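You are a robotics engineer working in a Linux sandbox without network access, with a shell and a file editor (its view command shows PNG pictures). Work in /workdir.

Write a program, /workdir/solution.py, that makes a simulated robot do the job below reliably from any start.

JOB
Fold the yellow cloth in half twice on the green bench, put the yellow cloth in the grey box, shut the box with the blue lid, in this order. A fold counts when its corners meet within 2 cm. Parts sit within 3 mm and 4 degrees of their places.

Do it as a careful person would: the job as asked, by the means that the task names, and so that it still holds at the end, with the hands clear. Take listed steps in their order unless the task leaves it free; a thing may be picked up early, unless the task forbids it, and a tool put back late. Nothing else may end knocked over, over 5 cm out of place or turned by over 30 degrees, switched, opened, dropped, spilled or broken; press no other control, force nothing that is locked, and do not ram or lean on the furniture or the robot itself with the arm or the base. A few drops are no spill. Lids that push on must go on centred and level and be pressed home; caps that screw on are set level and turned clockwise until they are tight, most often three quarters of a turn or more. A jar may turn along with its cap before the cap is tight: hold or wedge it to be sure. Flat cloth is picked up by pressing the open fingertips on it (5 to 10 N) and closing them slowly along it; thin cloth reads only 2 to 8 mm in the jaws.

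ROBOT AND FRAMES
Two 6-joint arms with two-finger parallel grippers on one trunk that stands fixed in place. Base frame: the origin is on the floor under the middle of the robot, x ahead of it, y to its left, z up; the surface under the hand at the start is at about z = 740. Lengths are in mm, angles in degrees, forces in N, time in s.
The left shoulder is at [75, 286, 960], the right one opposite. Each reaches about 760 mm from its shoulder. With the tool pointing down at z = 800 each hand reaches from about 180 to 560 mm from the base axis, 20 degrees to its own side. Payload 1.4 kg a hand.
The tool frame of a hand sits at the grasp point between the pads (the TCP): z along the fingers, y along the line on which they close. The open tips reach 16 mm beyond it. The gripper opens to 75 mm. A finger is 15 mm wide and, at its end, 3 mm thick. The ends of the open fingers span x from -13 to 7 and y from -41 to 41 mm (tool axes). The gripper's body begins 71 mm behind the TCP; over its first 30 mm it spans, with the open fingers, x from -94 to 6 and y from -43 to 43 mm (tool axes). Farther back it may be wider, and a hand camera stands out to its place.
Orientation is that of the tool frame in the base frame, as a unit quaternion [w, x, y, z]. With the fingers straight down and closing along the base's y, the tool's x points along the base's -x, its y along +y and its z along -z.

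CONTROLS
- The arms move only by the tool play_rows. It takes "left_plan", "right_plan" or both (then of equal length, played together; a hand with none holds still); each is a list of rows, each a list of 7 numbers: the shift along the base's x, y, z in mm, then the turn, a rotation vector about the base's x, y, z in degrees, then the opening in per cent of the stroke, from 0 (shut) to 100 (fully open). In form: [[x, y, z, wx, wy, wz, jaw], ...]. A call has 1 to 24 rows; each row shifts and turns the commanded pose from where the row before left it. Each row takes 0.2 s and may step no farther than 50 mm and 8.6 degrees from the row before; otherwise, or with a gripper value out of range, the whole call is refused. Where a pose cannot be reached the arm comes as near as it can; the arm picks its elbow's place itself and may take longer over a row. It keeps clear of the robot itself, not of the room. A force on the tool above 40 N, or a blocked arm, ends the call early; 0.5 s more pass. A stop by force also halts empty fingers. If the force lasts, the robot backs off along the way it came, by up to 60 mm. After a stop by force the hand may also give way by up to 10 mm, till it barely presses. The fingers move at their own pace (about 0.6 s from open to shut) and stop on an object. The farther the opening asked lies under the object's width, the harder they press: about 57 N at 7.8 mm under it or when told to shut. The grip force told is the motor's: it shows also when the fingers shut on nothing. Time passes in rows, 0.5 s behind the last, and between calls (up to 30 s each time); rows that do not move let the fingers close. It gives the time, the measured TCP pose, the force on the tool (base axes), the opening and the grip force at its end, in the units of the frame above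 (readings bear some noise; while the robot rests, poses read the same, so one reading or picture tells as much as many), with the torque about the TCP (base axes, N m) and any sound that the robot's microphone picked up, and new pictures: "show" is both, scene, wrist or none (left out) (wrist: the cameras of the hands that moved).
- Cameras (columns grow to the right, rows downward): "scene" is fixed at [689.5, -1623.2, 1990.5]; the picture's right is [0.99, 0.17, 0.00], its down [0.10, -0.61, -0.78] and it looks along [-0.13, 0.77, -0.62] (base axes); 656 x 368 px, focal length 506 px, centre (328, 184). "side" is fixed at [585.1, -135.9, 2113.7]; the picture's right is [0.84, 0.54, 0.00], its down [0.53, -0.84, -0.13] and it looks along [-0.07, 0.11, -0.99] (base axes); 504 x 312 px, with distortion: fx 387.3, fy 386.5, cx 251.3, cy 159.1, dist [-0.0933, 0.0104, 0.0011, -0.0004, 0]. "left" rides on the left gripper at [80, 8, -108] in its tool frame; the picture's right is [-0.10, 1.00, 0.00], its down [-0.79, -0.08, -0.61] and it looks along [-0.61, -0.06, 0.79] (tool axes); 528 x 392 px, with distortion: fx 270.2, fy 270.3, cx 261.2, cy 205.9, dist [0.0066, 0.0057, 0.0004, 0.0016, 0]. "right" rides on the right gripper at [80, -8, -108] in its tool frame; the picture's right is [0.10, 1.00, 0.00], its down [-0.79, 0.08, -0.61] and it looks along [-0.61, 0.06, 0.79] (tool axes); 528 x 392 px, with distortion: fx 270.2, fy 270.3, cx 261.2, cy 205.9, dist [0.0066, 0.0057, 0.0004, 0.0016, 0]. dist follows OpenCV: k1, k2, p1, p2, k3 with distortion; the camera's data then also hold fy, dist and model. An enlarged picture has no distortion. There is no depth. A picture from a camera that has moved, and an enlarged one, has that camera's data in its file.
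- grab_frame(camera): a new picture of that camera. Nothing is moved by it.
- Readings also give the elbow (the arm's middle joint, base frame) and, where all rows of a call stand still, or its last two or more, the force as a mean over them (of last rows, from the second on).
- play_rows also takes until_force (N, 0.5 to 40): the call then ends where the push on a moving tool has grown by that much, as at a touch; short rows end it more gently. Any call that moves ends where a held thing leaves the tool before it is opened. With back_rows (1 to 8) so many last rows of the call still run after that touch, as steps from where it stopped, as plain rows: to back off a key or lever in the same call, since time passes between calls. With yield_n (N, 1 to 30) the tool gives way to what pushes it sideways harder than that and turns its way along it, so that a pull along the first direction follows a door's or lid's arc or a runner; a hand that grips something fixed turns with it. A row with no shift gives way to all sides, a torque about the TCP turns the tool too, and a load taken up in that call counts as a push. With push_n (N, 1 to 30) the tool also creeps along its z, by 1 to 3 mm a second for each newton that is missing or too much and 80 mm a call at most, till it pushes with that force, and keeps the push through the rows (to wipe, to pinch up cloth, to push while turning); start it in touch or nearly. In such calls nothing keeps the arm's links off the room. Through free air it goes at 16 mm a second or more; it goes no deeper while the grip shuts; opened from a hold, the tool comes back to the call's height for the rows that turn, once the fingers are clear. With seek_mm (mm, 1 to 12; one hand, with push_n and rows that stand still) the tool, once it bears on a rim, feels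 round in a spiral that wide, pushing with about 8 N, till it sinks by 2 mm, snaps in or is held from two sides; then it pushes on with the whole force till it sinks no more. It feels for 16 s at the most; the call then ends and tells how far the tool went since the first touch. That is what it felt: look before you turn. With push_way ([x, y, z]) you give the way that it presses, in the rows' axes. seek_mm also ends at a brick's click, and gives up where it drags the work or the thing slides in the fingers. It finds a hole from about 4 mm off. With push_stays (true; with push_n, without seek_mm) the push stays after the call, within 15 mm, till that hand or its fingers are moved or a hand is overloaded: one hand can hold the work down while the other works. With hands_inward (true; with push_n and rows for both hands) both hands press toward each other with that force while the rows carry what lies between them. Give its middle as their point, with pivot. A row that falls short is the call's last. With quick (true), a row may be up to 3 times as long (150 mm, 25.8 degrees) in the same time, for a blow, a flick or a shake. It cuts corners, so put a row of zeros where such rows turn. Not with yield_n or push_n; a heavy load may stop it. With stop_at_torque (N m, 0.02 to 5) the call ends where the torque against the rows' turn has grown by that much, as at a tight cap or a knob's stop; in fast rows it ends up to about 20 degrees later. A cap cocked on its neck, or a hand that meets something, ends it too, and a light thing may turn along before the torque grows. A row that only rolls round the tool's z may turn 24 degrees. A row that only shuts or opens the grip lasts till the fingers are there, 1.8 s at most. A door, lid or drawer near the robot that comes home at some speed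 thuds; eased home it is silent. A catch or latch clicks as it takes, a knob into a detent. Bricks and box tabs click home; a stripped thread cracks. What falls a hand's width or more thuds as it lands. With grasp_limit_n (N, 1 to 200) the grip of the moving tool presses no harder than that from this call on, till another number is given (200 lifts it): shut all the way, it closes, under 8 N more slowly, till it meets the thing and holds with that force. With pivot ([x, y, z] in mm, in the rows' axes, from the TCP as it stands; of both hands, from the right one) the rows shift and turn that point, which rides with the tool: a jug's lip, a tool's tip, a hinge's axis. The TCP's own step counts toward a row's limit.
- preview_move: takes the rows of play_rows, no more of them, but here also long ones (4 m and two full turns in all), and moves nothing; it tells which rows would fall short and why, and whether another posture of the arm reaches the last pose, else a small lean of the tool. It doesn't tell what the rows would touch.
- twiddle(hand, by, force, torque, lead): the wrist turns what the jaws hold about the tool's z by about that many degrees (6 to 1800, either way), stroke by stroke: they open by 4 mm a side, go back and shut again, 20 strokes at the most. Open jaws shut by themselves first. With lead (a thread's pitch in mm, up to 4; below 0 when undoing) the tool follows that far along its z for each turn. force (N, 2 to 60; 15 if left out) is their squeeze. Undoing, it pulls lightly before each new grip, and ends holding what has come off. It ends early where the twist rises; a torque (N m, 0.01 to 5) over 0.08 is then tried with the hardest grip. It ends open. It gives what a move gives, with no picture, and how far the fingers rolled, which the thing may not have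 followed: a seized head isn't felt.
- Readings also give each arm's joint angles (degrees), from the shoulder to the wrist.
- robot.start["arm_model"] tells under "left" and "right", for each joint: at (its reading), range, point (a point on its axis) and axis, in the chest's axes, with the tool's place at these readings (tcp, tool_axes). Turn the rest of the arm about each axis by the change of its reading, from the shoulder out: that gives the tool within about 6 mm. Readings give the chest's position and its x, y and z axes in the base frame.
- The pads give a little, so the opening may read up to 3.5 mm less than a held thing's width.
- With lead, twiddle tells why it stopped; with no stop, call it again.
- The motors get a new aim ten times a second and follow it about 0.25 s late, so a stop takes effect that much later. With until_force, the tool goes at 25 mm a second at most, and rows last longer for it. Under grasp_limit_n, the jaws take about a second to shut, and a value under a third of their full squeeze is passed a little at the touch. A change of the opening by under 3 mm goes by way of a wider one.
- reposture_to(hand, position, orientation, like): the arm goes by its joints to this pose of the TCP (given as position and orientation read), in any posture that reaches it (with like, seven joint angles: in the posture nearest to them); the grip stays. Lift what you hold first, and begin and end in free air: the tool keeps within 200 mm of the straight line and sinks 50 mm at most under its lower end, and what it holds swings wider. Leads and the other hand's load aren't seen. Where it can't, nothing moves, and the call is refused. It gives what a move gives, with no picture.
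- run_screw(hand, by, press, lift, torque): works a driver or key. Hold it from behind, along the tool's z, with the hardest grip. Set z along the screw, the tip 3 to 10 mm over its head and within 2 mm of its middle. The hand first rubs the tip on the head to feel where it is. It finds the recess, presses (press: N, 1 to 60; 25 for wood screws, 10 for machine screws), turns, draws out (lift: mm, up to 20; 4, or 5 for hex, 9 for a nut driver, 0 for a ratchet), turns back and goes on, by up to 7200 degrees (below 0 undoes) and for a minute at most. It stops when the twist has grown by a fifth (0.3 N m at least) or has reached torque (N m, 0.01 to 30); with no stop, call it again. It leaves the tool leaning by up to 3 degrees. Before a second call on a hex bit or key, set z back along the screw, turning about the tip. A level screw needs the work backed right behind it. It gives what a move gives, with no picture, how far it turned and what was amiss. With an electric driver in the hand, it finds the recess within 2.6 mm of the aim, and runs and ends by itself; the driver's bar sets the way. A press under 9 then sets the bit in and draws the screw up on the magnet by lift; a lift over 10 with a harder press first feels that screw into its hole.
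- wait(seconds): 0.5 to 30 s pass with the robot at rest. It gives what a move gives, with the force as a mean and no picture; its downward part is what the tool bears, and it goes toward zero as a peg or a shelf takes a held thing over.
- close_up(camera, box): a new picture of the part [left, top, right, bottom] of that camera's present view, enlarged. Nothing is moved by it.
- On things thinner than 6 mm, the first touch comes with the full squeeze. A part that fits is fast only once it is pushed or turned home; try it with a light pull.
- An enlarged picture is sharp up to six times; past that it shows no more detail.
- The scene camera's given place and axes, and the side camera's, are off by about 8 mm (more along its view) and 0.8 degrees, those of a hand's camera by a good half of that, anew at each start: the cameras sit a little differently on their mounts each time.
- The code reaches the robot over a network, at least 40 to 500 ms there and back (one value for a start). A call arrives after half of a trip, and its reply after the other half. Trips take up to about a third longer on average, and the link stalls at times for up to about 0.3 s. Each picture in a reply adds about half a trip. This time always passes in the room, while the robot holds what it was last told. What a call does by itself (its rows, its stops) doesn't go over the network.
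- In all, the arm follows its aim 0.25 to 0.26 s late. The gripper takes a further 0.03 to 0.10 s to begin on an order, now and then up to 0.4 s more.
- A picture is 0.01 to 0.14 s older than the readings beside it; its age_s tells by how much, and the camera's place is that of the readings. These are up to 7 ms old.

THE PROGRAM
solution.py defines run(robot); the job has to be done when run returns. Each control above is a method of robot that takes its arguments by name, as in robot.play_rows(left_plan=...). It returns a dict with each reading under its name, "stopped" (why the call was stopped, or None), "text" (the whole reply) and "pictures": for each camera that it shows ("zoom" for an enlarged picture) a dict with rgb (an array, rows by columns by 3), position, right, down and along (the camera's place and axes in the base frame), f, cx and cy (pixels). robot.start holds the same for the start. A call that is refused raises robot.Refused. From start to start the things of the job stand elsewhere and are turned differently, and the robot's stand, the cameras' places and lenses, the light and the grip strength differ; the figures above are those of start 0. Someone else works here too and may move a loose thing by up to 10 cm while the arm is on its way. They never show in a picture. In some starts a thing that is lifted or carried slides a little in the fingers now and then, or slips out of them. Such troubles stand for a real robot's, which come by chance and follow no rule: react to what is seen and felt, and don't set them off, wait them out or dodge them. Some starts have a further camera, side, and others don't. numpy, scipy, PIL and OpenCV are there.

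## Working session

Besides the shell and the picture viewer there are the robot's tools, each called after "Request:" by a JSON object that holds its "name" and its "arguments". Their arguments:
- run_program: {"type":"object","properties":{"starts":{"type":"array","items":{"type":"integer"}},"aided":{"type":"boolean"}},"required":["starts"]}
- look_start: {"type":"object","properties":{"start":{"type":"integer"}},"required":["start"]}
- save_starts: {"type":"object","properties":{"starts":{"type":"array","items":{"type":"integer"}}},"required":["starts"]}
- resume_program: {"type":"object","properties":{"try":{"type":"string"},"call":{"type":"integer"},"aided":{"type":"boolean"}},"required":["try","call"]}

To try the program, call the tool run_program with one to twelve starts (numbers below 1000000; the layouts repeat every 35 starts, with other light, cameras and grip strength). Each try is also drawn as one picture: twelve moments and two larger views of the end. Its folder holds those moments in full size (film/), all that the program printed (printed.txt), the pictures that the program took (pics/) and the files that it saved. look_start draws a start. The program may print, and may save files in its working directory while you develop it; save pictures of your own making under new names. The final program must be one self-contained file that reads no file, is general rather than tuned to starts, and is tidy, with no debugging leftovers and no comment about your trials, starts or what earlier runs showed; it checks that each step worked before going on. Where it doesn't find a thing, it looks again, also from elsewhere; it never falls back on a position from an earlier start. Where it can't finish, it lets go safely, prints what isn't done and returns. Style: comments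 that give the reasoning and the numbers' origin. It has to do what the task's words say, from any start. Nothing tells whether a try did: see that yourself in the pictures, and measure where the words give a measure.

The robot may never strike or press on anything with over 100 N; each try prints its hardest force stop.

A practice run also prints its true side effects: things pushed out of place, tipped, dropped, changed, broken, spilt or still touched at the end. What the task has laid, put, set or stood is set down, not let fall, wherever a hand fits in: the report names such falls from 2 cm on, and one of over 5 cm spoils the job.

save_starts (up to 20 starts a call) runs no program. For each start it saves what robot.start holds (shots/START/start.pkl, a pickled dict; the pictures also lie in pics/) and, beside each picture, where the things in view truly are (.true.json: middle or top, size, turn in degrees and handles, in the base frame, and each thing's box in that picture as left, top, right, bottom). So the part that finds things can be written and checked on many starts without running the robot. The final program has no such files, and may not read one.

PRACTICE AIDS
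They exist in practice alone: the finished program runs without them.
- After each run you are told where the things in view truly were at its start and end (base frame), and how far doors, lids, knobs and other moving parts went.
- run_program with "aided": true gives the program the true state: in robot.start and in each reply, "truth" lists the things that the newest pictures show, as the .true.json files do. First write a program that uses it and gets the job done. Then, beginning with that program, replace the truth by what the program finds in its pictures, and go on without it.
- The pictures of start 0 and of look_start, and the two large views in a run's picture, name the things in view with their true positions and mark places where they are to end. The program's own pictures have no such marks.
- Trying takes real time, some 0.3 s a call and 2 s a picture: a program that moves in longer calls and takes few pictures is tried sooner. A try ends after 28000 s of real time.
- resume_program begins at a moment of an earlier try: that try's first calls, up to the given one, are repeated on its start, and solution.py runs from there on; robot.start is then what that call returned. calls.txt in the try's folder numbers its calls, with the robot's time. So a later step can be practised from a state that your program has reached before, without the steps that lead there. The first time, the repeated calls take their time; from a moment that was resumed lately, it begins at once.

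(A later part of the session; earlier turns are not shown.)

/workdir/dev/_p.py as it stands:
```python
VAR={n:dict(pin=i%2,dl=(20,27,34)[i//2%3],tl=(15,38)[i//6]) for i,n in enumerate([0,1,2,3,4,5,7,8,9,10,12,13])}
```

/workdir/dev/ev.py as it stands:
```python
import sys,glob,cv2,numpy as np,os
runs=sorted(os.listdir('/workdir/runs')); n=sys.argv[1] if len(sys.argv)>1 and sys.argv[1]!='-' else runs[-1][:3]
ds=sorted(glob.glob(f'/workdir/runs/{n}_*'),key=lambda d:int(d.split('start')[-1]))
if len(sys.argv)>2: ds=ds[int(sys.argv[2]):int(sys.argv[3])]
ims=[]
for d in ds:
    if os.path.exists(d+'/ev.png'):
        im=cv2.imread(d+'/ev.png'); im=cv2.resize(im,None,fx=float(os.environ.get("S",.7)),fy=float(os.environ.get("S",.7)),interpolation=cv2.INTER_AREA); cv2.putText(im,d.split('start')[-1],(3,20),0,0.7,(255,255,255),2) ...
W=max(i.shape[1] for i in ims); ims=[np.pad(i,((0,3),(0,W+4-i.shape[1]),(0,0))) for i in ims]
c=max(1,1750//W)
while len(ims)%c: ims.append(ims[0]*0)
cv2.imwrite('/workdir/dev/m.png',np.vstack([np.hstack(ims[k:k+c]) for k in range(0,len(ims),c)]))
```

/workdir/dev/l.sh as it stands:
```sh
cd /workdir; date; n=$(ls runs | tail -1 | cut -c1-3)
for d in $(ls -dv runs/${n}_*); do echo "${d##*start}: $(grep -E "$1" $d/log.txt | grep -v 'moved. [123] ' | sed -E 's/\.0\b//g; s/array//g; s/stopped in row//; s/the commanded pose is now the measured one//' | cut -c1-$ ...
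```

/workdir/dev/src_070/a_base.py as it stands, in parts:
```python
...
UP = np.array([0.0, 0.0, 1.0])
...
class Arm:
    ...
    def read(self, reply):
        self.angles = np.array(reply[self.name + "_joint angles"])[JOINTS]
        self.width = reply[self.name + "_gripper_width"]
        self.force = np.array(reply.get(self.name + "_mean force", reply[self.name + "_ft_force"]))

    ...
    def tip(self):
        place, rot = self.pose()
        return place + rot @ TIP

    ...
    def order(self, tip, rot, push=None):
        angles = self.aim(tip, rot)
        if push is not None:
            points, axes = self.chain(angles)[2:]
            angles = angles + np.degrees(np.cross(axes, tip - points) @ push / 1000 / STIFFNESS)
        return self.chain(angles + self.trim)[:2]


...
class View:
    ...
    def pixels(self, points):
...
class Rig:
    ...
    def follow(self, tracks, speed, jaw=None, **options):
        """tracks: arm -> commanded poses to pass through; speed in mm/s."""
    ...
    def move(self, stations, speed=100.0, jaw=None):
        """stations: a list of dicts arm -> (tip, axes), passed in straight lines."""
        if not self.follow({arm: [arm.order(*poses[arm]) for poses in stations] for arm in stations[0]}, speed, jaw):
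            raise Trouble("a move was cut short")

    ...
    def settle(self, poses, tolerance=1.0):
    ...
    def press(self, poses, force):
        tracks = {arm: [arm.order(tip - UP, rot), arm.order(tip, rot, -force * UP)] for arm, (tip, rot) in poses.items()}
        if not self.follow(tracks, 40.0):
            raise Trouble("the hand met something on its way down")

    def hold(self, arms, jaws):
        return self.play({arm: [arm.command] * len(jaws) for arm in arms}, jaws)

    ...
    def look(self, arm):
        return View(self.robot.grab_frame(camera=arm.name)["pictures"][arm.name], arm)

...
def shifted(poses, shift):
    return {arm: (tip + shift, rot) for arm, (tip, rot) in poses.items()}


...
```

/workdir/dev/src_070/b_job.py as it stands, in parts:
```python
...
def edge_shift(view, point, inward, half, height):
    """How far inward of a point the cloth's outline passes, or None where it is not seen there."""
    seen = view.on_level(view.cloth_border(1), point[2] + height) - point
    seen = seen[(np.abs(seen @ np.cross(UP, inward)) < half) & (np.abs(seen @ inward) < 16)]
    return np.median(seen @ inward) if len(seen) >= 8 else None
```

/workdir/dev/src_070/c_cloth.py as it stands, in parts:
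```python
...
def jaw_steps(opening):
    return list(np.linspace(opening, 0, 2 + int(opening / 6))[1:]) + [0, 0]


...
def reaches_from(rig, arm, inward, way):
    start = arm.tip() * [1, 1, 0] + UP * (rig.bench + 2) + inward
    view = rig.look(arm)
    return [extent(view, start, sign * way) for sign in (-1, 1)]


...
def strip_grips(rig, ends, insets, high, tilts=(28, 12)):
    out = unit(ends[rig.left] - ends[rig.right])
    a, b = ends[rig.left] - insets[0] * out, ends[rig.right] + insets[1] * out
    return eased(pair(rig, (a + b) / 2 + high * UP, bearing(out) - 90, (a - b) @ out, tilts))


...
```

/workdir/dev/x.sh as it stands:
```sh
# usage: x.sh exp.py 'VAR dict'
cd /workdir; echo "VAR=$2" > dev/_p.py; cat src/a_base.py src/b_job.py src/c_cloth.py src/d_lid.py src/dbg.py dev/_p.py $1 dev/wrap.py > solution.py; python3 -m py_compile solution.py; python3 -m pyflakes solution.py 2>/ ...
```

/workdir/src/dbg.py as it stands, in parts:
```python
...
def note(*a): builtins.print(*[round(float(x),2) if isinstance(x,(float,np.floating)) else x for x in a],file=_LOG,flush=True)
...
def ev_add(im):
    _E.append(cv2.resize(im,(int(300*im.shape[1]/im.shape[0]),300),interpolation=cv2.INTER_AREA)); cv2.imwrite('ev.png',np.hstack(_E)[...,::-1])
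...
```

Request:
{"name": "run_program", "arguments": {"starts": [0,1,2,3,4,5,7,8,9,10,12,13], "aided": true}}

```text
start 0: the program ran to its end; ended at 86 s after 56 calls; force stops 0; side effects: gc cloth is still touched; picture: runs/073_start0/film.png
truly, at the start (base frame, mm): yellow cloth middle [379.0, -26.0, 741.0]; green bench top [549.0, 0.0, 740.0], turned -90.0 degrees; box top [400.0, -320.0, 744.0], turned -90.0 degrees; blue lid middle [392.0, 344.0, 758.0], turned -119.0 degrees; grey box middle [400.0, -320.0, 762.0], turned -90.0 degrees
truly, at the end (base frame, mm): yellow cloth middle [421.0, 11.0, 745.0]; green bench top [549.0, 0.0, 740.0], turned -90.0 degrees; box top [400.0, -320.0, 744.0], turned -90.0 degrees; blue lid middle [392.0, 344.0, 758.0], turned -119.0 degrees; grey box middle [400.0, -320.0, 762.0], turned -90.0 degrees

start 1: the program ran to its end; ended at 160 s after 60 calls; force stops 0; side effects: none; picture: runs/073_start1/film.png
truly, at the start (base frame, mm): yellow cloth middle [479.0, -72.0, 741.0]; green bench top [599.0, -50.0, 740.0], turned -90.0 degrees; box top [450.0, -370.0, 744.0], turned -90.0 degrees; blue lid middle [436.0, 246.0, 758.0], turned 1.0 degrees; grey box middle [450.0, -370.0, 762.0], turned -90.0 degrees
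truly, at the end (base frame, mm): yellow cloth middle [419.0, -63.0, 743.0]; green bench top [599.0, -50.0, 740.0], turned -90.0 degrees; box top [450.0, -370.0, 744.0], turned -90.0 degrees; blue lid middle [436.0, 246.0, 758.0], turned 1.0 degrees; grey box middle [450.0, -370.0, 762.0], turned -90.0 degrees

start 2: the program ran to its end; ended at 80 s after 58 calls; force stops 0; side effects: gc cloth is still touched; picture: runs/073_start2/film.png
truly, at the start (base frame, mm): yellow cloth middle [447.0, -26.0, 741.0]; green bench top [549.0, -50.0, 740.0], turned -90.0 degrees; box top [400.0, -370.0, 744.0], turned -90.0 degrees; blue lid middle [412.0, 326.0, 758.0], turned -103.0 degrees; grey box middle [400.0, -370.0, 762.0], turned -90.0 degrees
truly, at the end (base frame, mm): yellow cloth middle [406.0, 16.0, 748.0]; green bench top [549.0, -50.0, 740.0], turned -90.0 degrees; box top [400.0, -370.0, 744.0], turned -90.0 degrees; blue lid middle [412.0, 326.0, 758.0], turned -103.0 degrees; grey box middle [400.0, -370.0, 762.0], turned -90.0 degrees

start 3: the program ran to its end; ended at 91 s after 60 calls; force stops 1, the hardest at 40 N; side effects: none; picture: runs/073_start3/film.png
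truly, at the start (base frame, mm): yellow cloth middle [392.0, 21.0, 741.0]; green bench top [549.0, 0.0, 740.0], turned -90.0 degrees; box top [400.0, -320.0, 744.0], turned -90.0 degrees; blue lid middle [432.0, 356.0, 758.0], turned 54.0 degrees; grey box middle [400.0, -320.0, 762.0], turned -90.0 degrees
truly, at the end (base frame, mm): yellow cloth middle [414.0, 5.0, 742.0]; green bench top [549.0, 0.0, 740.0], turned -90.0 degrees; box top [400.0, -320.0, 744.0], turned -90.0 degrees; blue lid middle [432.0, 356.0, 758.0], turned 54.0 degrees; grey box middle [400.0, -320.0, 762.0], turned -90.0 degrees

start 4: the program ran to its end; ended at 85 s after 56 calls; force stops 0; side effects: gc cloth is still touched; picture: runs/073_start4/film.png
truly, at the start (base frame, mm): yellow cloth middle [375.0, 2.0, 741.0]; green bench top [549.0, 0.0, 740.0], turned -90.0 degrees; box top [400.0, -320.0, 744.0], turned -90.0 degrees; blue lid middle [519.0, 420.0, 758.0], turned 106.0 degrees; grey box middle [400.0, -320.0, 762.0], turned -90.0 degrees
truly, at the end (base frame, mm): yellow cloth middle [412.0, 33.0, 750.0]; green bench top [549.0, 0.0, 740.0], turned -90.0 degrees; box top [400.0, -320.0, 744.0], turned -90.0 degrees; blue lid middle [519.0, 420.0, 758.0], turned 106.0 degrees; grey box middle [400.0, -320.0, 762.0], turned -90.0 degrees

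start 5: the program ran to its end; ended at 121 s after 60 calls; force stops 0; side effects: none; picture: runs/073_start5/film.png
truly, at the start (base frame, mm): yellow cloth middle [485.0, -31.0, 741.0]; green bench top [649.0, 0.0, 740.0], turned -90.0 degrees; box top [500.0, -320.0, 744.0], turned -90.0 degrees; blue lid middle [489.0, 315.0, 758.0], turned -133.0 degrees; grey box middle [500.0, -320.0, 762.0], turned -90.0 degrees
truly, at the end (base frame, mm): yellow cloth middle [451.0, -3.0, 742.0]; green bench top [649.0, 0.0, 740.0], turned -90.0 degrees; box top [500.0, -320.0, 744.0], turned -90.0 degrees; blue lid middle [489.0, 315.0, 758.0], turned -133.0 degrees; grey box middle [500.0, -320.0, 762.0], turned -90.0 degrees

start 7: the program ran to its end; ended at 99 s after 58 calls; force stops 0; side effects: gc cloth is still touched; picture: runs/073_start7/film.png
truly, at the start (base frame, mm): yellow cloth middle [515.0, -38.0, 741.0]; green bench top [649.0, -50.0, 740.0], turned -90.0 degrees; box top [500.0, -370.0, 744.0], turned -90.0 degrees; blue lid middle [479.0, 251.0, 758.0], turned -159.0 degrees; grey box middle [500.0, -370.0, 762.0], turned -90.0 degrees
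truly, at the end (base frame, mm): yellow cloth middle [470.0, -47.0, 745.0]; green bench top [649.0, -50.0, 740.0], turned -90.0 degrees; box top [500.0, -370.0, 744.0], turned -90.0 degrees; blue lid middle [479.0, 251.0, 758.0], turned -159.0 degrees; grey box middle [500.0, -370.0, 762.0], turned -90.0 degrees

start 8: the program ran to its end; ended at 97 s after 56 calls; force stops 0; side effects: gc cloth is still touched; picture: runs/073_start8/film.png
truly, at the start (base frame, mm): yellow cloth middle [514.0, -42.0, 741.0]; green bench top [649.0, -50.0, 740.0], turned -90.0 degrees; box top [500.0, -370.0, 744.0], turned -90.0 degrees; blue lid middle [570.0, 317.0, 758.0], turned 94.0 degrees; grey box middle [500.0, -370.0, 762.0], turned -90.0 degrees
truly, at the end (base frame, mm): yellow cloth middle [462.0, 16.0, 745.0]; green bench top [649.0, -50.0, 740.0], turned -90.0 degrees; box top [500.0, -370.0, 744.0], turned -90.0 degrees; blue lid middle [570.0, 317.0, 758.0], turned 94.0 degrees; grey box middle [500.0, -370.0, 762.0], turned -90.0 degrees

start 9: the program ran to its end; ended at 85 s after 56 calls; force stops 0; side effects: gc cloth is still touched; picture: runs/073_start9/film.png
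truly, at the start (base frame, mm): yellow cloth middle [396.0, -46.0, 741.0]; green bench top [549.0, 0.0, 740.0], turned -90.0 degrees; box top [400.0, -320.0, 744.0], turned -90.0 degrees; blue lid middle [459.0, 301.0, 758.0], turned -161.0 degrees; grey box middle [400.0, -320.0, 762.0], turned -90.0 degrees
truly, at the end (base frame, mm): yellow cloth middle [406.0, -12.0, 745.0]; green bench top [549.0, 0.0, 740.0], turned -90.0 degrees; box top [400.0, -320.0, 744.0], turned -90.0 degrees; blue lid middle [459.0, 301.0, 758.0], turned -161.0 degrees; grey box middle [400.0, -320.0, 762.0], turned -90.0 degrees

start 10: the program ran to its end; ended at 103 s after 60 calls; force stops 0; side effects: gc cloth is still touched; picture: runs/073_start10/film.png
truly, at the start (base frame, mm): yellow cloth middle [380.0, -56.0, 741.0]; green bench top [549.0, -50.0, 740.0], turned -90.0 degrees; box top [400.0, -370.0, 744.0], turned -90.0 degrees; blue lid middle [454.0, 301.0, 758.0], turned 178.0 degrees; grey box middle [400.0, -370.0, 762.0], turned -90.0 degrees
truly, at the end (base frame, mm): yellow cloth middle [419.0, -1.0, 745.0]; green bench top [549.0, -50.0, 740.0], turned -90.0 degrees; box top [400.0, -370.0, 744.0], turned -90.0 degrees; blue lid middle [454.0, 301.0, 758.0], turned 178.0 degrees; grey box middle [400.0, -370.0, 762.0], turned -90.0 degrees

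start 12: the program ran to its end; ended at 89 s after 58 calls; force stops 0; side effects: gc cloth is still touched; picture: runs/073_start12/film.png
truly, at the start (base frame, mm): yellow cloth middle [458.0, -19.0, 741.0]; green bench top [599.0, 0.0, 740.0], turned -90.0 degrees; box top [450.0, -320.0, 744.0], turned -90.0 degrees; blue lid middle [472.0, 371.0, 758.0], turned 111.0 degrees; grey box middle [450.0, -320.0, 762.0], turned -90.0 degrees
truly, at the end (base frame, mm): yellow cloth middle [422.0, 12.0, 746.0]; green bench top [599.0, 0.0, 740.0], turned -90.0 degrees; box top [450.0, -320.0, 744.0], turned -90.0 degrees; blue lid middle [472.0, 371.0, 758.0], turned 111.0 degrees; grey box middle [450.0, -320.0, 762.0], turned -90.0 degrees

start 13: the program ran to its end; ended at 97 s after 58 calls; force stops 0; side effects: gc cloth is still touched; picture: runs/073_start13/film.png
truly, at the start (base frame, mm): yellow cloth middle [426.0, -17.0, 741.0]; green bench top [599.0, 0.0, 740.0], turned -90.0 degrees; box top [450.0, -320.0, 744.0], turned -90.0 degrees; blue lid middle [504.0, 355.0, 758.0], turned 124.0 degrees; grey box middle [450.0, -320.0, 762.0], turned -90.0 degrees
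truly, at the end (base frame, mm): yellow cloth middle [413.0, 18.0, 746.0]; green bench top [599.0, 0.0, 740.0], turned -90.0 degrees; box top [450.0, -320.0, 744.0], turned -90.0 degrees; blue lid middle [504.0, 355.0, 758.0], turned 124.0 degrees; grey box middle [450.0, -320.0, 762.0], turned -90.0 degrees
```

```bash
cd /workdir && W=90 bash dev/l.sh 'VAR|TROUBLE|squeeze|allows|lifted|STOPPED|preview'; S=.7 python3 dev/ev.py -
```

```text
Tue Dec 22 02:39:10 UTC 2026
0: VAR {'pin': 0, 'dl': 20, 'tl': 15}|allows True|squeeze [('left', 2.5)]|lifted 2.5|
1: VAR {'pin': 1, 'dl': 20, 'tl': 15}|allows True|squeeze [('left', 62.8)]|lifted 62.2|
2: VAR {'pin': 0, 'dl': 27, 'tl': 15}|allows True|squeeze [('left', 2.7)]|lifted 2.7|
3: VAR {'pin': 1, 'dl': 27, 'tl': 15}|allows True|STOPPED 86.3 [' 13 (left hand): the force on the tool passed its limit at 40 N (the readin|squeeze [('left', 0.1)]|lifted 0.1|
4: VAR {'pin': 0, 'dl': 34, 'tl': 15}|allows True|squeeze [('left', 4.3)]|lifted 4.3|
5: VAR {'pin': 1, 'dl': 34, 'tl': 15}|allows True|squeeze [('left', 0)]|lifted 0|
7: VAR {'pin': 0, 'dl': 20, 'tl': 38}|allows True|squeeze [('left', 1.7)]|lifted 1.7|
8: VAR {'pin': 1, 'dl': 20, 'tl': 38}|allows True|squeeze [('left', 1.6)]|lifted 1.6|
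9: VAR {'pin': 0, 'dl': 27, 'tl': 38}|allows True|squeeze [('left', 2.7)]|lifted 2.7|
10: VAR {'pin': 1, 'dl': 27, 'tl': 38}|allows True|squeeze [('left', 3)]|lifted 3|
12: VAR {'pin': 0, 'dl': 34, 'tl': 38}|allows True|squeeze [('left', 3.6)]|lifted 3.6|
13: VAR {'pin': 1, 'dl': 34, 'tl': 38}|allows True|squeeze [('left', 3.2)]|lifted 3.2|
```

View /workdir/dev/m.png

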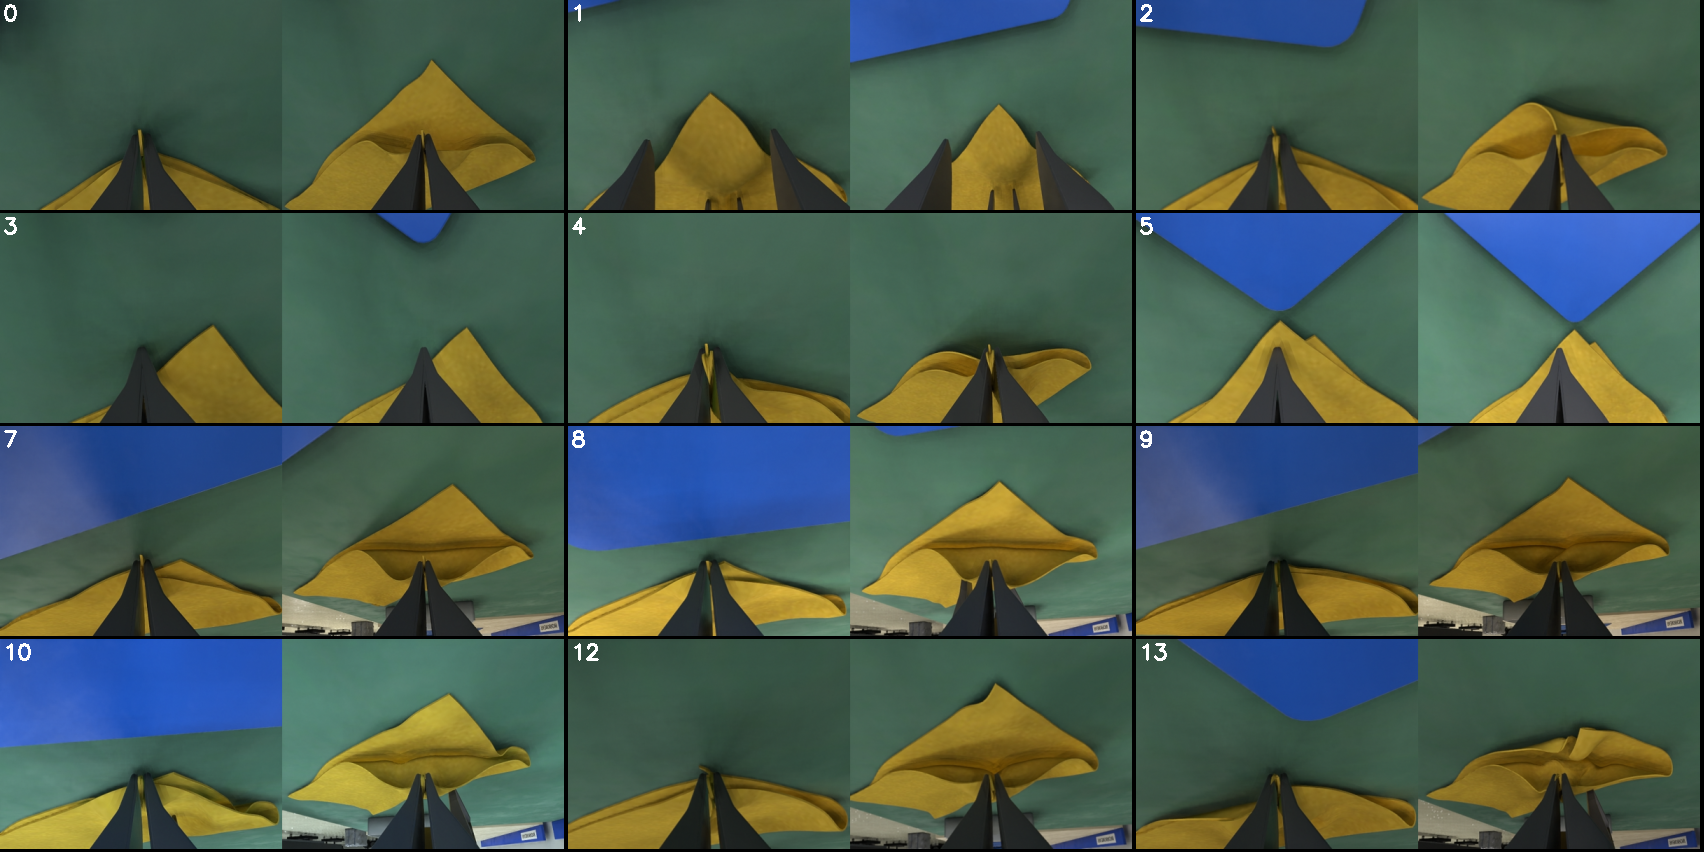

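```bash
cd /workdir && cp dev/e.py dev/e30.py && cat > dev/e.py <<'E'
def let_go(rig): raise Done
def tz(rig, arm, C=None, mm=42):
    C = arm.tip() * [1, 1, 0] + (rig.bench + 8) * UP if C is None else C
    v=View(rig.start0['pictures'][arm.name],arm); c=v.pixels(C)[0]; r=mm*v.focal/((C-v.place)@v.axes[:,2])
    pic=rig.robot.close_up(camera=arm.name,box=[int(max(0,c[0]-r)),int(max(0,c[1]-r*.75)),int(min(528,c[0]+r)),int(min(392,c[1]+r*.75))])['pictures']['zoom']; im=pic['rgb']
    im=np.clip(im.astype(np.float32)*2.6-1.6*cv2.GaussianBlur(im,(0,0),5),0,255).astype(np.uint8); ev_add(im[::-1,::-1])
def pinch_strip(rig, ends, out):
    left, right, opening = rig.left, rig.right, P["opening"]
    near = strip_grips(rig, ends, (-6, -4), 26)
    rig.move([near], 80)
    rig.settle(near, 2)
    for arm in rig.arms:
        shift = edge_shift(rig.look(arm), ends[arm], -arm.side * out, opening / 2 + 8, 1)
        ends[arm] = ends[arm] - arm.side * shift * out
    hands = rig.arms
    grips = strip_grips(rig, ends, (P['oi'], P["si"]), 1)
    edge = {left: grips[left]}
    rig.move([shifted(grips, 9 * UP)], 80, opening)
    rig.settle(shifted(edge, 9 * UP), 0.7)
    rig.press(grips, P["force"]); tz(rig, left)
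    rig.hold(hands, jaw_steps(opening)); tz(rig, left)
    note("extents", [reaches_from(rig, arm, -arm.side * 30 * out, np.cross(out, UP)) for arm in hands], left.width, right.width)
    for arm in hands: arm.trim = np.zeros(6)
    ridge, deep = (strip_grips(rig, ends, (inset, P["si"]), 10, (32, 20)) for inset in (P["oi"], P["deep"]))
    low = {left: (deep[left][0] + (P["relow"] - 10) * UP + P["reshift"] * np.cross(out, UP), deep[left][1])}
    rig.move([grips, shifted(ridge, 4 * UP), ridge], 60)
    rig.hold([left], [10, 25, P["reopen"], P["reopen"]]); tz(rig, left)
    rig.move([{left: shifted(poses, 4 * UP)[left]} for poses in (ridge, deep)] + [low], 50)
    rig.settle(low, 1.5)
    rig.hold([left], jaw_steps(P["reopen"])); tz(rig, left, left.tip()+15*out)
    note("regrip", reaches_from(rig, left, -30 * out, np.cross(out, UP)), left.width, rig.right.width)
    raise Done
E
bash dev/x.sh dev/e.py "{}"
```

```text
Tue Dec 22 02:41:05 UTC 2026
```

Request:
{"name": "run_program", "arguments": {"starts": [0,1,2,3,4,5,7,8,9,10,12,13], "aided": true}}

```text
start 0: the program ran to its end; ended at 98 s after 67 calls; force stops 0; side effects: gc cloth is still touched; picture: runs/074_start0/film.png
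truly, at the start (base frame, mm): yellow cloth middle [379.0, -26.0, 741.0]; green bench top [549.0, 0.0, 740.0], turned -90.0 degrees; box top [400.0, -320.0, 744.0], turned -90.0 degrees; blue lid middle [392.0, 344.0, 758.0], turned -119.0 degrees; grey box middle [400.0, -320.0, 762.0], turned -90.0 degrees
truly, at the end (base frame, mm): yellow cloth middle [426.0, 3.0, 745.0]; green bench top [549.0, 0.0, 740.0], turned -90.0 degrees; box top [400.0, -320.0, 744.0], turned -90.0 degrees; blue lid middle [392.0, 344.0, 758.0], turned -119.0 degrees; grey box middle [400.0, -320.0, 762.0], turned -90.0 degrees

start 1: the program ran to its end; ended at 95 s after 66 calls; force stops 0; side effects: gc cloth is still touched; picture: runs/074_start1/film.png
truly, at the start (base frame, mm): yellow cloth middle [479.0, -72.0, 741.0]; green bench top [599.0, -50.0, 740.0], turned -90.0 degrees; box top [450.0, -370.0, 744.0], turned -90.0 degrees; blue lid middle [436.0, 246.0, 758.0], turned 1.0 degrees; grey box middle [450.0, -370.0, 762.0], turned -90.0 degrees
truly, at the end (base frame, mm): yellow cloth middle [410.0, -54.0, 745.0]; green bench top [599.0, -50.0, 740.0], turned -90.0 degrees; box top [450.0, -370.0, 744.0], turned -90.0 degrees; blue lid middle [436.0, 246.0, 758.0], turned 1.0 degrees; grey box middle [450.0, -370.0, 762.0], turned -90.0 degrees

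start 2: the program ran to its end; ended at 95 s after 68 calls; force stops 0; side effects: gc cloth is still touched; picture: runs/074_start2/film.png
truly, at the start (base frame, mm): yellow cloth middle [447.0, -26.0, 741.0]; green bench top [549.0, -50.0, 740.0], turned -90.0 degrees; box top [400.0, -370.0, 744.0], turned -90.0 degrees; blue lid middle [412.0, 326.0, 758.0], turned -103.0 degrees; grey box middle [400.0, -370.0, 762.0], turned -90.0 degrees
truly, at the end (base frame, mm): yellow cloth middle [408.0, 14.0, 745.0]; green bench top [549.0, -50.0, 740.0], turned -90.0 degrees; box top [400.0, -370.0, 744.0], turned -90.0 degrees; blue lid middle [412.0, 326.0, 758.0], turned -103.0 degrees; grey box middle [400.0, -370.0, 762.0], turned -90.0 degrees

start 3: the program ran to its end; ended at 107 s after 65 calls; force stops 0; side effects: gc cloth is still touched; picture: runs/074_start3/film.png
truly, at the start (base frame, mm): yellow cloth middle [392.0, 21.0, 741.0]; green bench top [549.0, 0.0, 740.0], turned -90.0 degrees; box top [400.0, -320.0, 744.0], turned -90.0 degrees; blue lid middle [432.0, 356.0, 758.0], turned 54.0 degrees; grey box middle [400.0, -320.0, 762.0], turned -90.0 degrees
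truly, at the end (base frame, mm): yellow cloth middle [409.0, 10.0, 745.0]; green bench top [549.0, 0.0, 740.0], turned -90.0 degrees; box top [400.0, -320.0, 744.0], turned -90.0 degrees; blue lid middle [432.0, 356.0, 758.0], turned 54.0 degrees; grey box middle [400.0, -320.0, 762.0], turned -90.0 degrees

start 4: the program ran to its end; ended at 92 s after 70 calls; force stops 0; side effects: gc cloth is still touched; picture: runs/074_start4/film.png
truly, at the start (base frame, mm): yellow cloth middle [375.0, 2.0, 741.0]; green bench top [549.0, 0.0, 740.0], turned -90.0 degrees; box top [400.0, -320.0, 744.0], turned -90.0 degrees; blue lid middle [519.0, 420.0, 758.0], turned 106.0 degrees; grey box middle [400.0, -320.0, 762.0], turned -90.0 degrees
truly, at the end (base frame, mm): yellow cloth middle [410.0, 36.0, 745.0]; green bench top [549.0, 0.0, 740.0], turned -90.0 degrees; box top [400.0, -320.0, 744.0], turned -90.0 degrees; blue lid middle [519.0, 420.0, 758.0], turned 106.0 degrees; grey box middle [400.0, -320.0, 762.0], turned -90.0 degrees

start 5: the program ran to its end; ended at 130 s after 65 calls; force stops 0; side effects: gc cloth is still touched; picture: runs/074_start5/film.png
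truly, at the start (base frame, mm): yellow cloth middle [485.0, -31.0, 741.0]; green bench top [649.0, 0.0, 740.0], turned -90.0 degrees; box top [500.0, -320.0, 744.0], turned -90.0 degrees; blue lid middle [489.0, 315.0, 758.0], turned -133.0 degrees; grey box middle [500.0, -320.0, 762.0], turned -90.0 degrees
truly, at the end (base frame, mm): yellow cloth middle [446.0, 5.0, 744.0]; green bench top [649.0, 0.0, 740.0], turned -90.0 degrees; box top [500.0, -320.0, 744.0], turned -90.0 degrees; blue lid middle [489.0, 315.0, 758.0], turned -133.0 degrees; grey box middle [500.0, -320.0, 762.0], turned -90.0 degrees

start 7: the program ran to its end; ended at 125 s after 66 calls; force stops 0; side effects: gc cloth is still touched; picture: runs/074_start7/film.png
truly, at the start (base frame, mm): yellow cloth middle [515.0, -38.0, 741.0]; green bench top [649.0, -50.0, 740.0], turned -90.0 degrees; box top [500.0, -370.0, 744.0], turned -90.0 degrees; blue lid middle [479.0, 251.0, 758.0], turned -159.0 degrees; grey box middle [500.0, -370.0, 762.0], turned -90.0 degrees
truly, at the end (base frame, mm): yellow cloth middle [473.0, -58.0, 745.0]; green bench top [649.0, -50.0, 740.0], turned -90.0 degrees; box top [500.0, -370.0, 744.0], turned -90.0 degrees; blue lid middle [479.0, 251.0, 758.0], turned -159.0 degrees; grey box middle [500.0, -370.0, 762.0], turned -90.0 degrees

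start 8: the program ran to its end; ended at 106 s after 69 calls; force stops 0; side effects: gc cloth is still touched; picture: runs/074_start8/film.png
truly, at the start (base frame, mm): yellow cloth middle [514.0, -42.0, 741.0]; green bench top [649.0, -50.0, 740.0], turned -90.0 degrees; box top [500.0, -370.0, 744.0], turned -90.0 degrees; blue lid middle [570.0, 317.0, 758.0], turned 94.0 degrees; grey box middle [500.0, -370.0, 762.0], turned -90.0 degrees
truly, at the end (base frame, mm): yellow cloth middle [451.0, 14.0, 745.0]; green bench top [649.0, -50.0, 740.0], turned -90.0 degrees; box top [500.0, -370.0, 744.0], turned -90.0 degrees; blue lid middle [570.0, 317.0, 758.0], turned 94.0 degrees; grey box middle [500.0, -370.0, 762.0], turned -90.0 degrees

start 9: the program ran to its end; ended at 93 s after 68 calls; force stops 0; side effects: gc cloth is still touched; picture: runs/074_start9/film.png
truly, at the start (base frame, mm): yellow cloth middle [396.0, -46.0, 741.0]; green bench top [549.0, 0.0, 740.0], turned -90.0 degrees; box top [400.0, -320.0, 744.0], turned -90.0 degrees; blue lid middle [459.0, 301.0, 758.0], turned -161.0 degrees; grey box middle [400.0, -320.0, 762.0], turned -90.0 degrees
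truly, at the end (base frame, mm): yellow cloth middle [403.0, -12.0, 745.0]; green bench top [549.0, 0.0, 740.0], turned -90.0 degrees; box top [400.0, -320.0, 744.0], turned -90.0 degrees; blue lid middle [459.0, 301.0, 758.0], turned -161.0 degrees; grey box middle [400.0, -320.0, 762.0], turned -90.0 degrees

start 10: the program ran to its end; ended at 126 s after 65 calls; force stops 0; side effects: gc cloth is still touched; picture: runs/074_start10/film.png
truly, at the start (base frame, mm): yellow cloth middle [380.0, -56.0, 741.0]; green bench top [549.0, -50.0, 740.0], turned -90.0 degrees; box top [400.0, -370.0, 744.0], turned -90.0 degrees; blue lid middle [454.0, 301.0, 758.0], turned 178.0 degrees; grey box middle [400.0, -370.0, 762.0], turned -90.0 degrees
truly, at the end (base frame, mm): yellow cloth middle [418.0, 1.0, 745.0]; green bench top [549.0, -50.0, 740.0], turned -90.0 degrees; box top [400.0, -370.0, 744.0], turned -90.0 degrees; blue lid middle [454.0, 301.0, 758.0], turned 178.0 degrees; grey box middle [400.0, -370.0, 762.0], turned -90.0 degrees

start 12: the program ran to its end; ended at 99 s after 68 calls; force stops 0; side effects: gc cloth is still touched; picture: runs/074_start12/film.png
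truly, at the start (base frame, mm): yellow cloth middle [458.0, -19.0, 741.0]; green bench top [599.0, 0.0, 740.0], turned -90.0 degrees; box top [450.0, -320.0, 744.0], turned -90.0 degrees; blue lid middle [472.0, 371.0, 758.0], turned 111.0 degrees; grey box middle [450.0, -320.0, 762.0], turned -90.0 degrees
truly, at the end (base frame, mm): yellow cloth middle [422.0, 11.0, 744.0]; green bench top [599.0, 0.0, 740.0], turned -90.0 degrees; box top [450.0, -320.0, 744.0], turned -90.0 degrees; blue lid middle [472.0, 371.0, 758.0], turned 111.0 degrees; grey box middle [450.0, -320.0, 762.0], turned -90.0 degrees

start 13: the program ran to its end; ended at 98 s after 66 calls; force stops 0; side effects: gc cloth is still touched; picture: runs/074_start13/film.png
truly, at the start (base frame, mm): yellow cloth middle [426.0, -17.0, 741.0]; green bench top [599.0, 0.0, 740.0], turned -90.0 degrees; box top [450.0, -320.0, 744.0], turned -90.0 degrees; blue lid middle [504.0, 355.0, 758.0], turned 124.0 degrees; grey box middle [450.0, -320.0, 762.0], turned -90.0 degrees
truly, at the end (base frame, mm): yellow cloth middle [423.0, 15.0, 744.0]; green bench top [599.0, 0.0, 740.0], turned -90.0 degrees; box top [450.0, -320.0, 744.0], turned -90.0 degrees; blue lid middle [504.0, 355.0, 758.0], turned 124.0 degrees; grey box middle [450.0, -320.0, 762.0], turned -90.0 degrees
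```

```bash
cd /workdir && W=90 bash dev/l.sh 'TROUBLE|^extents|regrip|STOPPED|preview'; S=.54 python3 dev/ev.py -
```

```text
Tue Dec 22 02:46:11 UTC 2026
0: STOPPED 81.5 [' 4 (right hand): the held thing left the tool; '] [15.4, 19.1]|extents [[140, 144], [135, None]] 0 2.3|regrip [132, 144] 2 2|
1: extents [[130, 138], [132, 146]] 2 5.3|regrip [123, 117] 3.7 1.7|
2: extents [[131, 149], [136, None]] 1.7 5.9|STOPPED 93.4 [' 9 (left hand): the held thing left the tool; '] [6.6]|regrip [124, 130] 3.7 1.9|
3: extents [[136, 132], [132, None]] 3.1 7.7|regrip [125, 123] 4.4 1.9|
4: extents [[135, 147], [153, None]] 2.2 0.1|regrip [128, 137] 3.2 0.1|
5: extents [[134, 130], [134, 140]] 2.5 2|regrip [124, 121] 4.2 2|
7: extents [[136, 138], [131, None]] 2.2 6.3|regrip [129, 118] 3.9 1.8|
8: extents [[133, 127], [129, None]] 5.2 6.6|regrip [125, 119] 5.8 1.8|
9: extents [[138, 145], [131, None]] 2 2|regrip [133, 128] 4.1 2|
10: extents [[134, 131], [136, 131]] 2.1 2.1|regrip [124, 125] 3.7 1.8|
12: STOPPED 80.6 [' 5 (right hand): the held thing left the tool; '] [14, 13.9]|extents [[139, 143], [132, None]] 1.8 6|regrip [141, 141] 2.3 1.8|
13: STOPPED 79.7 [' 5 (right hand): the held thing left the tool; '] [13.9, 13.3]|extents [[139, 132], [134, None]] 5 5.2|regrip [141, 137] 42.1 1.7|
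```

View /workdir/dev/m.png

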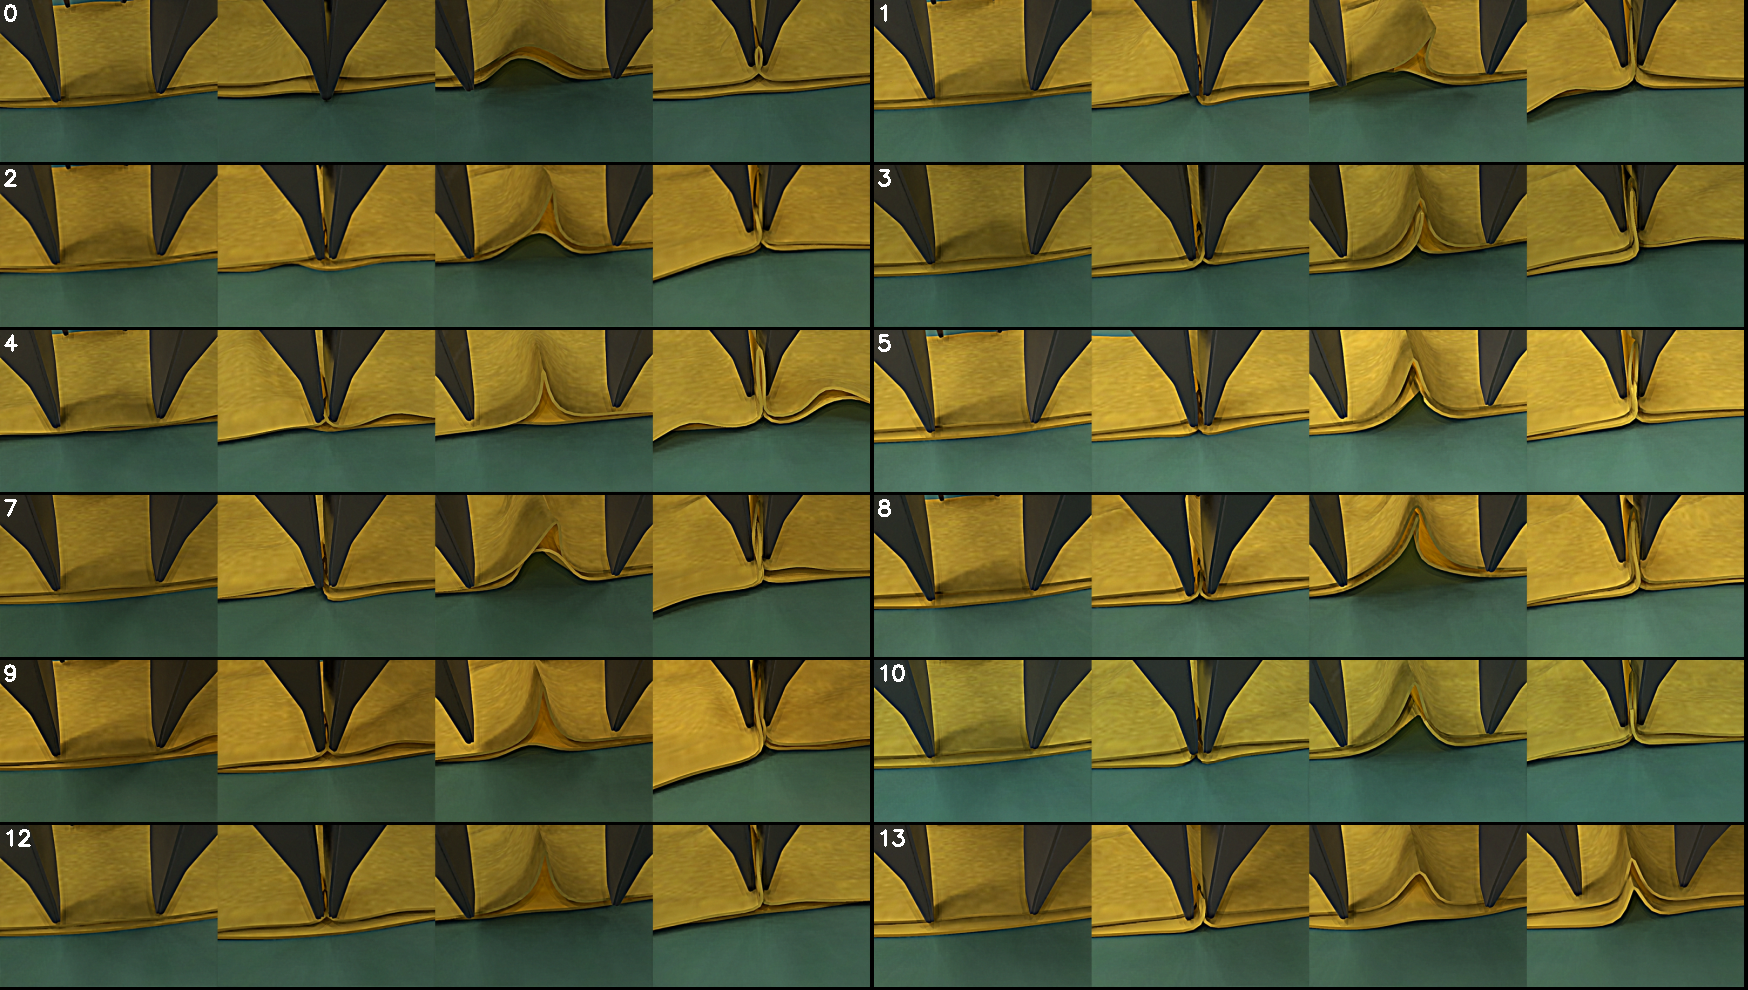

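```bash
cd /workdir && python3 - <<'E'
s=open('dev/e.py').read()
s=s.replace("""    edge = {left: grips[left]}
    rig.move([shifted(grips, 9 * UP)], 80, opening)
""","""    if P['sw']:
        top = {left: strip_grips(rig, ends, (P['swi'], P['si']), 1)[left], right: grips[right]}
        rig.move([shifted(top, 9 * UP)], 80, opening)
        rig.press({right: top[right]}, P['force']); rig.press({left: top[left]}, P['swf'])
        tip, rot = top[left]
        rig.follow({left: [left.order(tip - P['sw'] * out, rot, -P['swf'] * UP)]}, 20)
        back = strip_grips(rig, ends, (-8, P['si']), 14)[left]
        rig.move([{left: (tip - P['sw'] * out + 12 * UP, rot)}, {left: back}], 60)
        shift = edge_shift(rig.look(left), ends[left], -out, opening / 2 + 8, 1); note('swept', shift)
        ends[left] = ends[left] - shift * out
        grips = strip_grips(rig, ends, (P['oi'], P["si"]), 1)
    edge = {left: grips[left]}
    rig.move([shifted(edge if P['sw'] else grips, 9 * UP)], 80, opening)
""")
s+="D.update(sw=0,swi=11,swf=3)\n"
open('dev/e.py','w').write(s)
E
bash dev/x.sh dev/e.py "{n:dict(sw=(9,15)[i%2],swf=(2,5)[i//2%2],oi=4) for i,n in enumerate([0,1,2,3,4,5,7,8,9,10,12,13])}"
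```

```text
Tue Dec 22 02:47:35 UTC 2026
```

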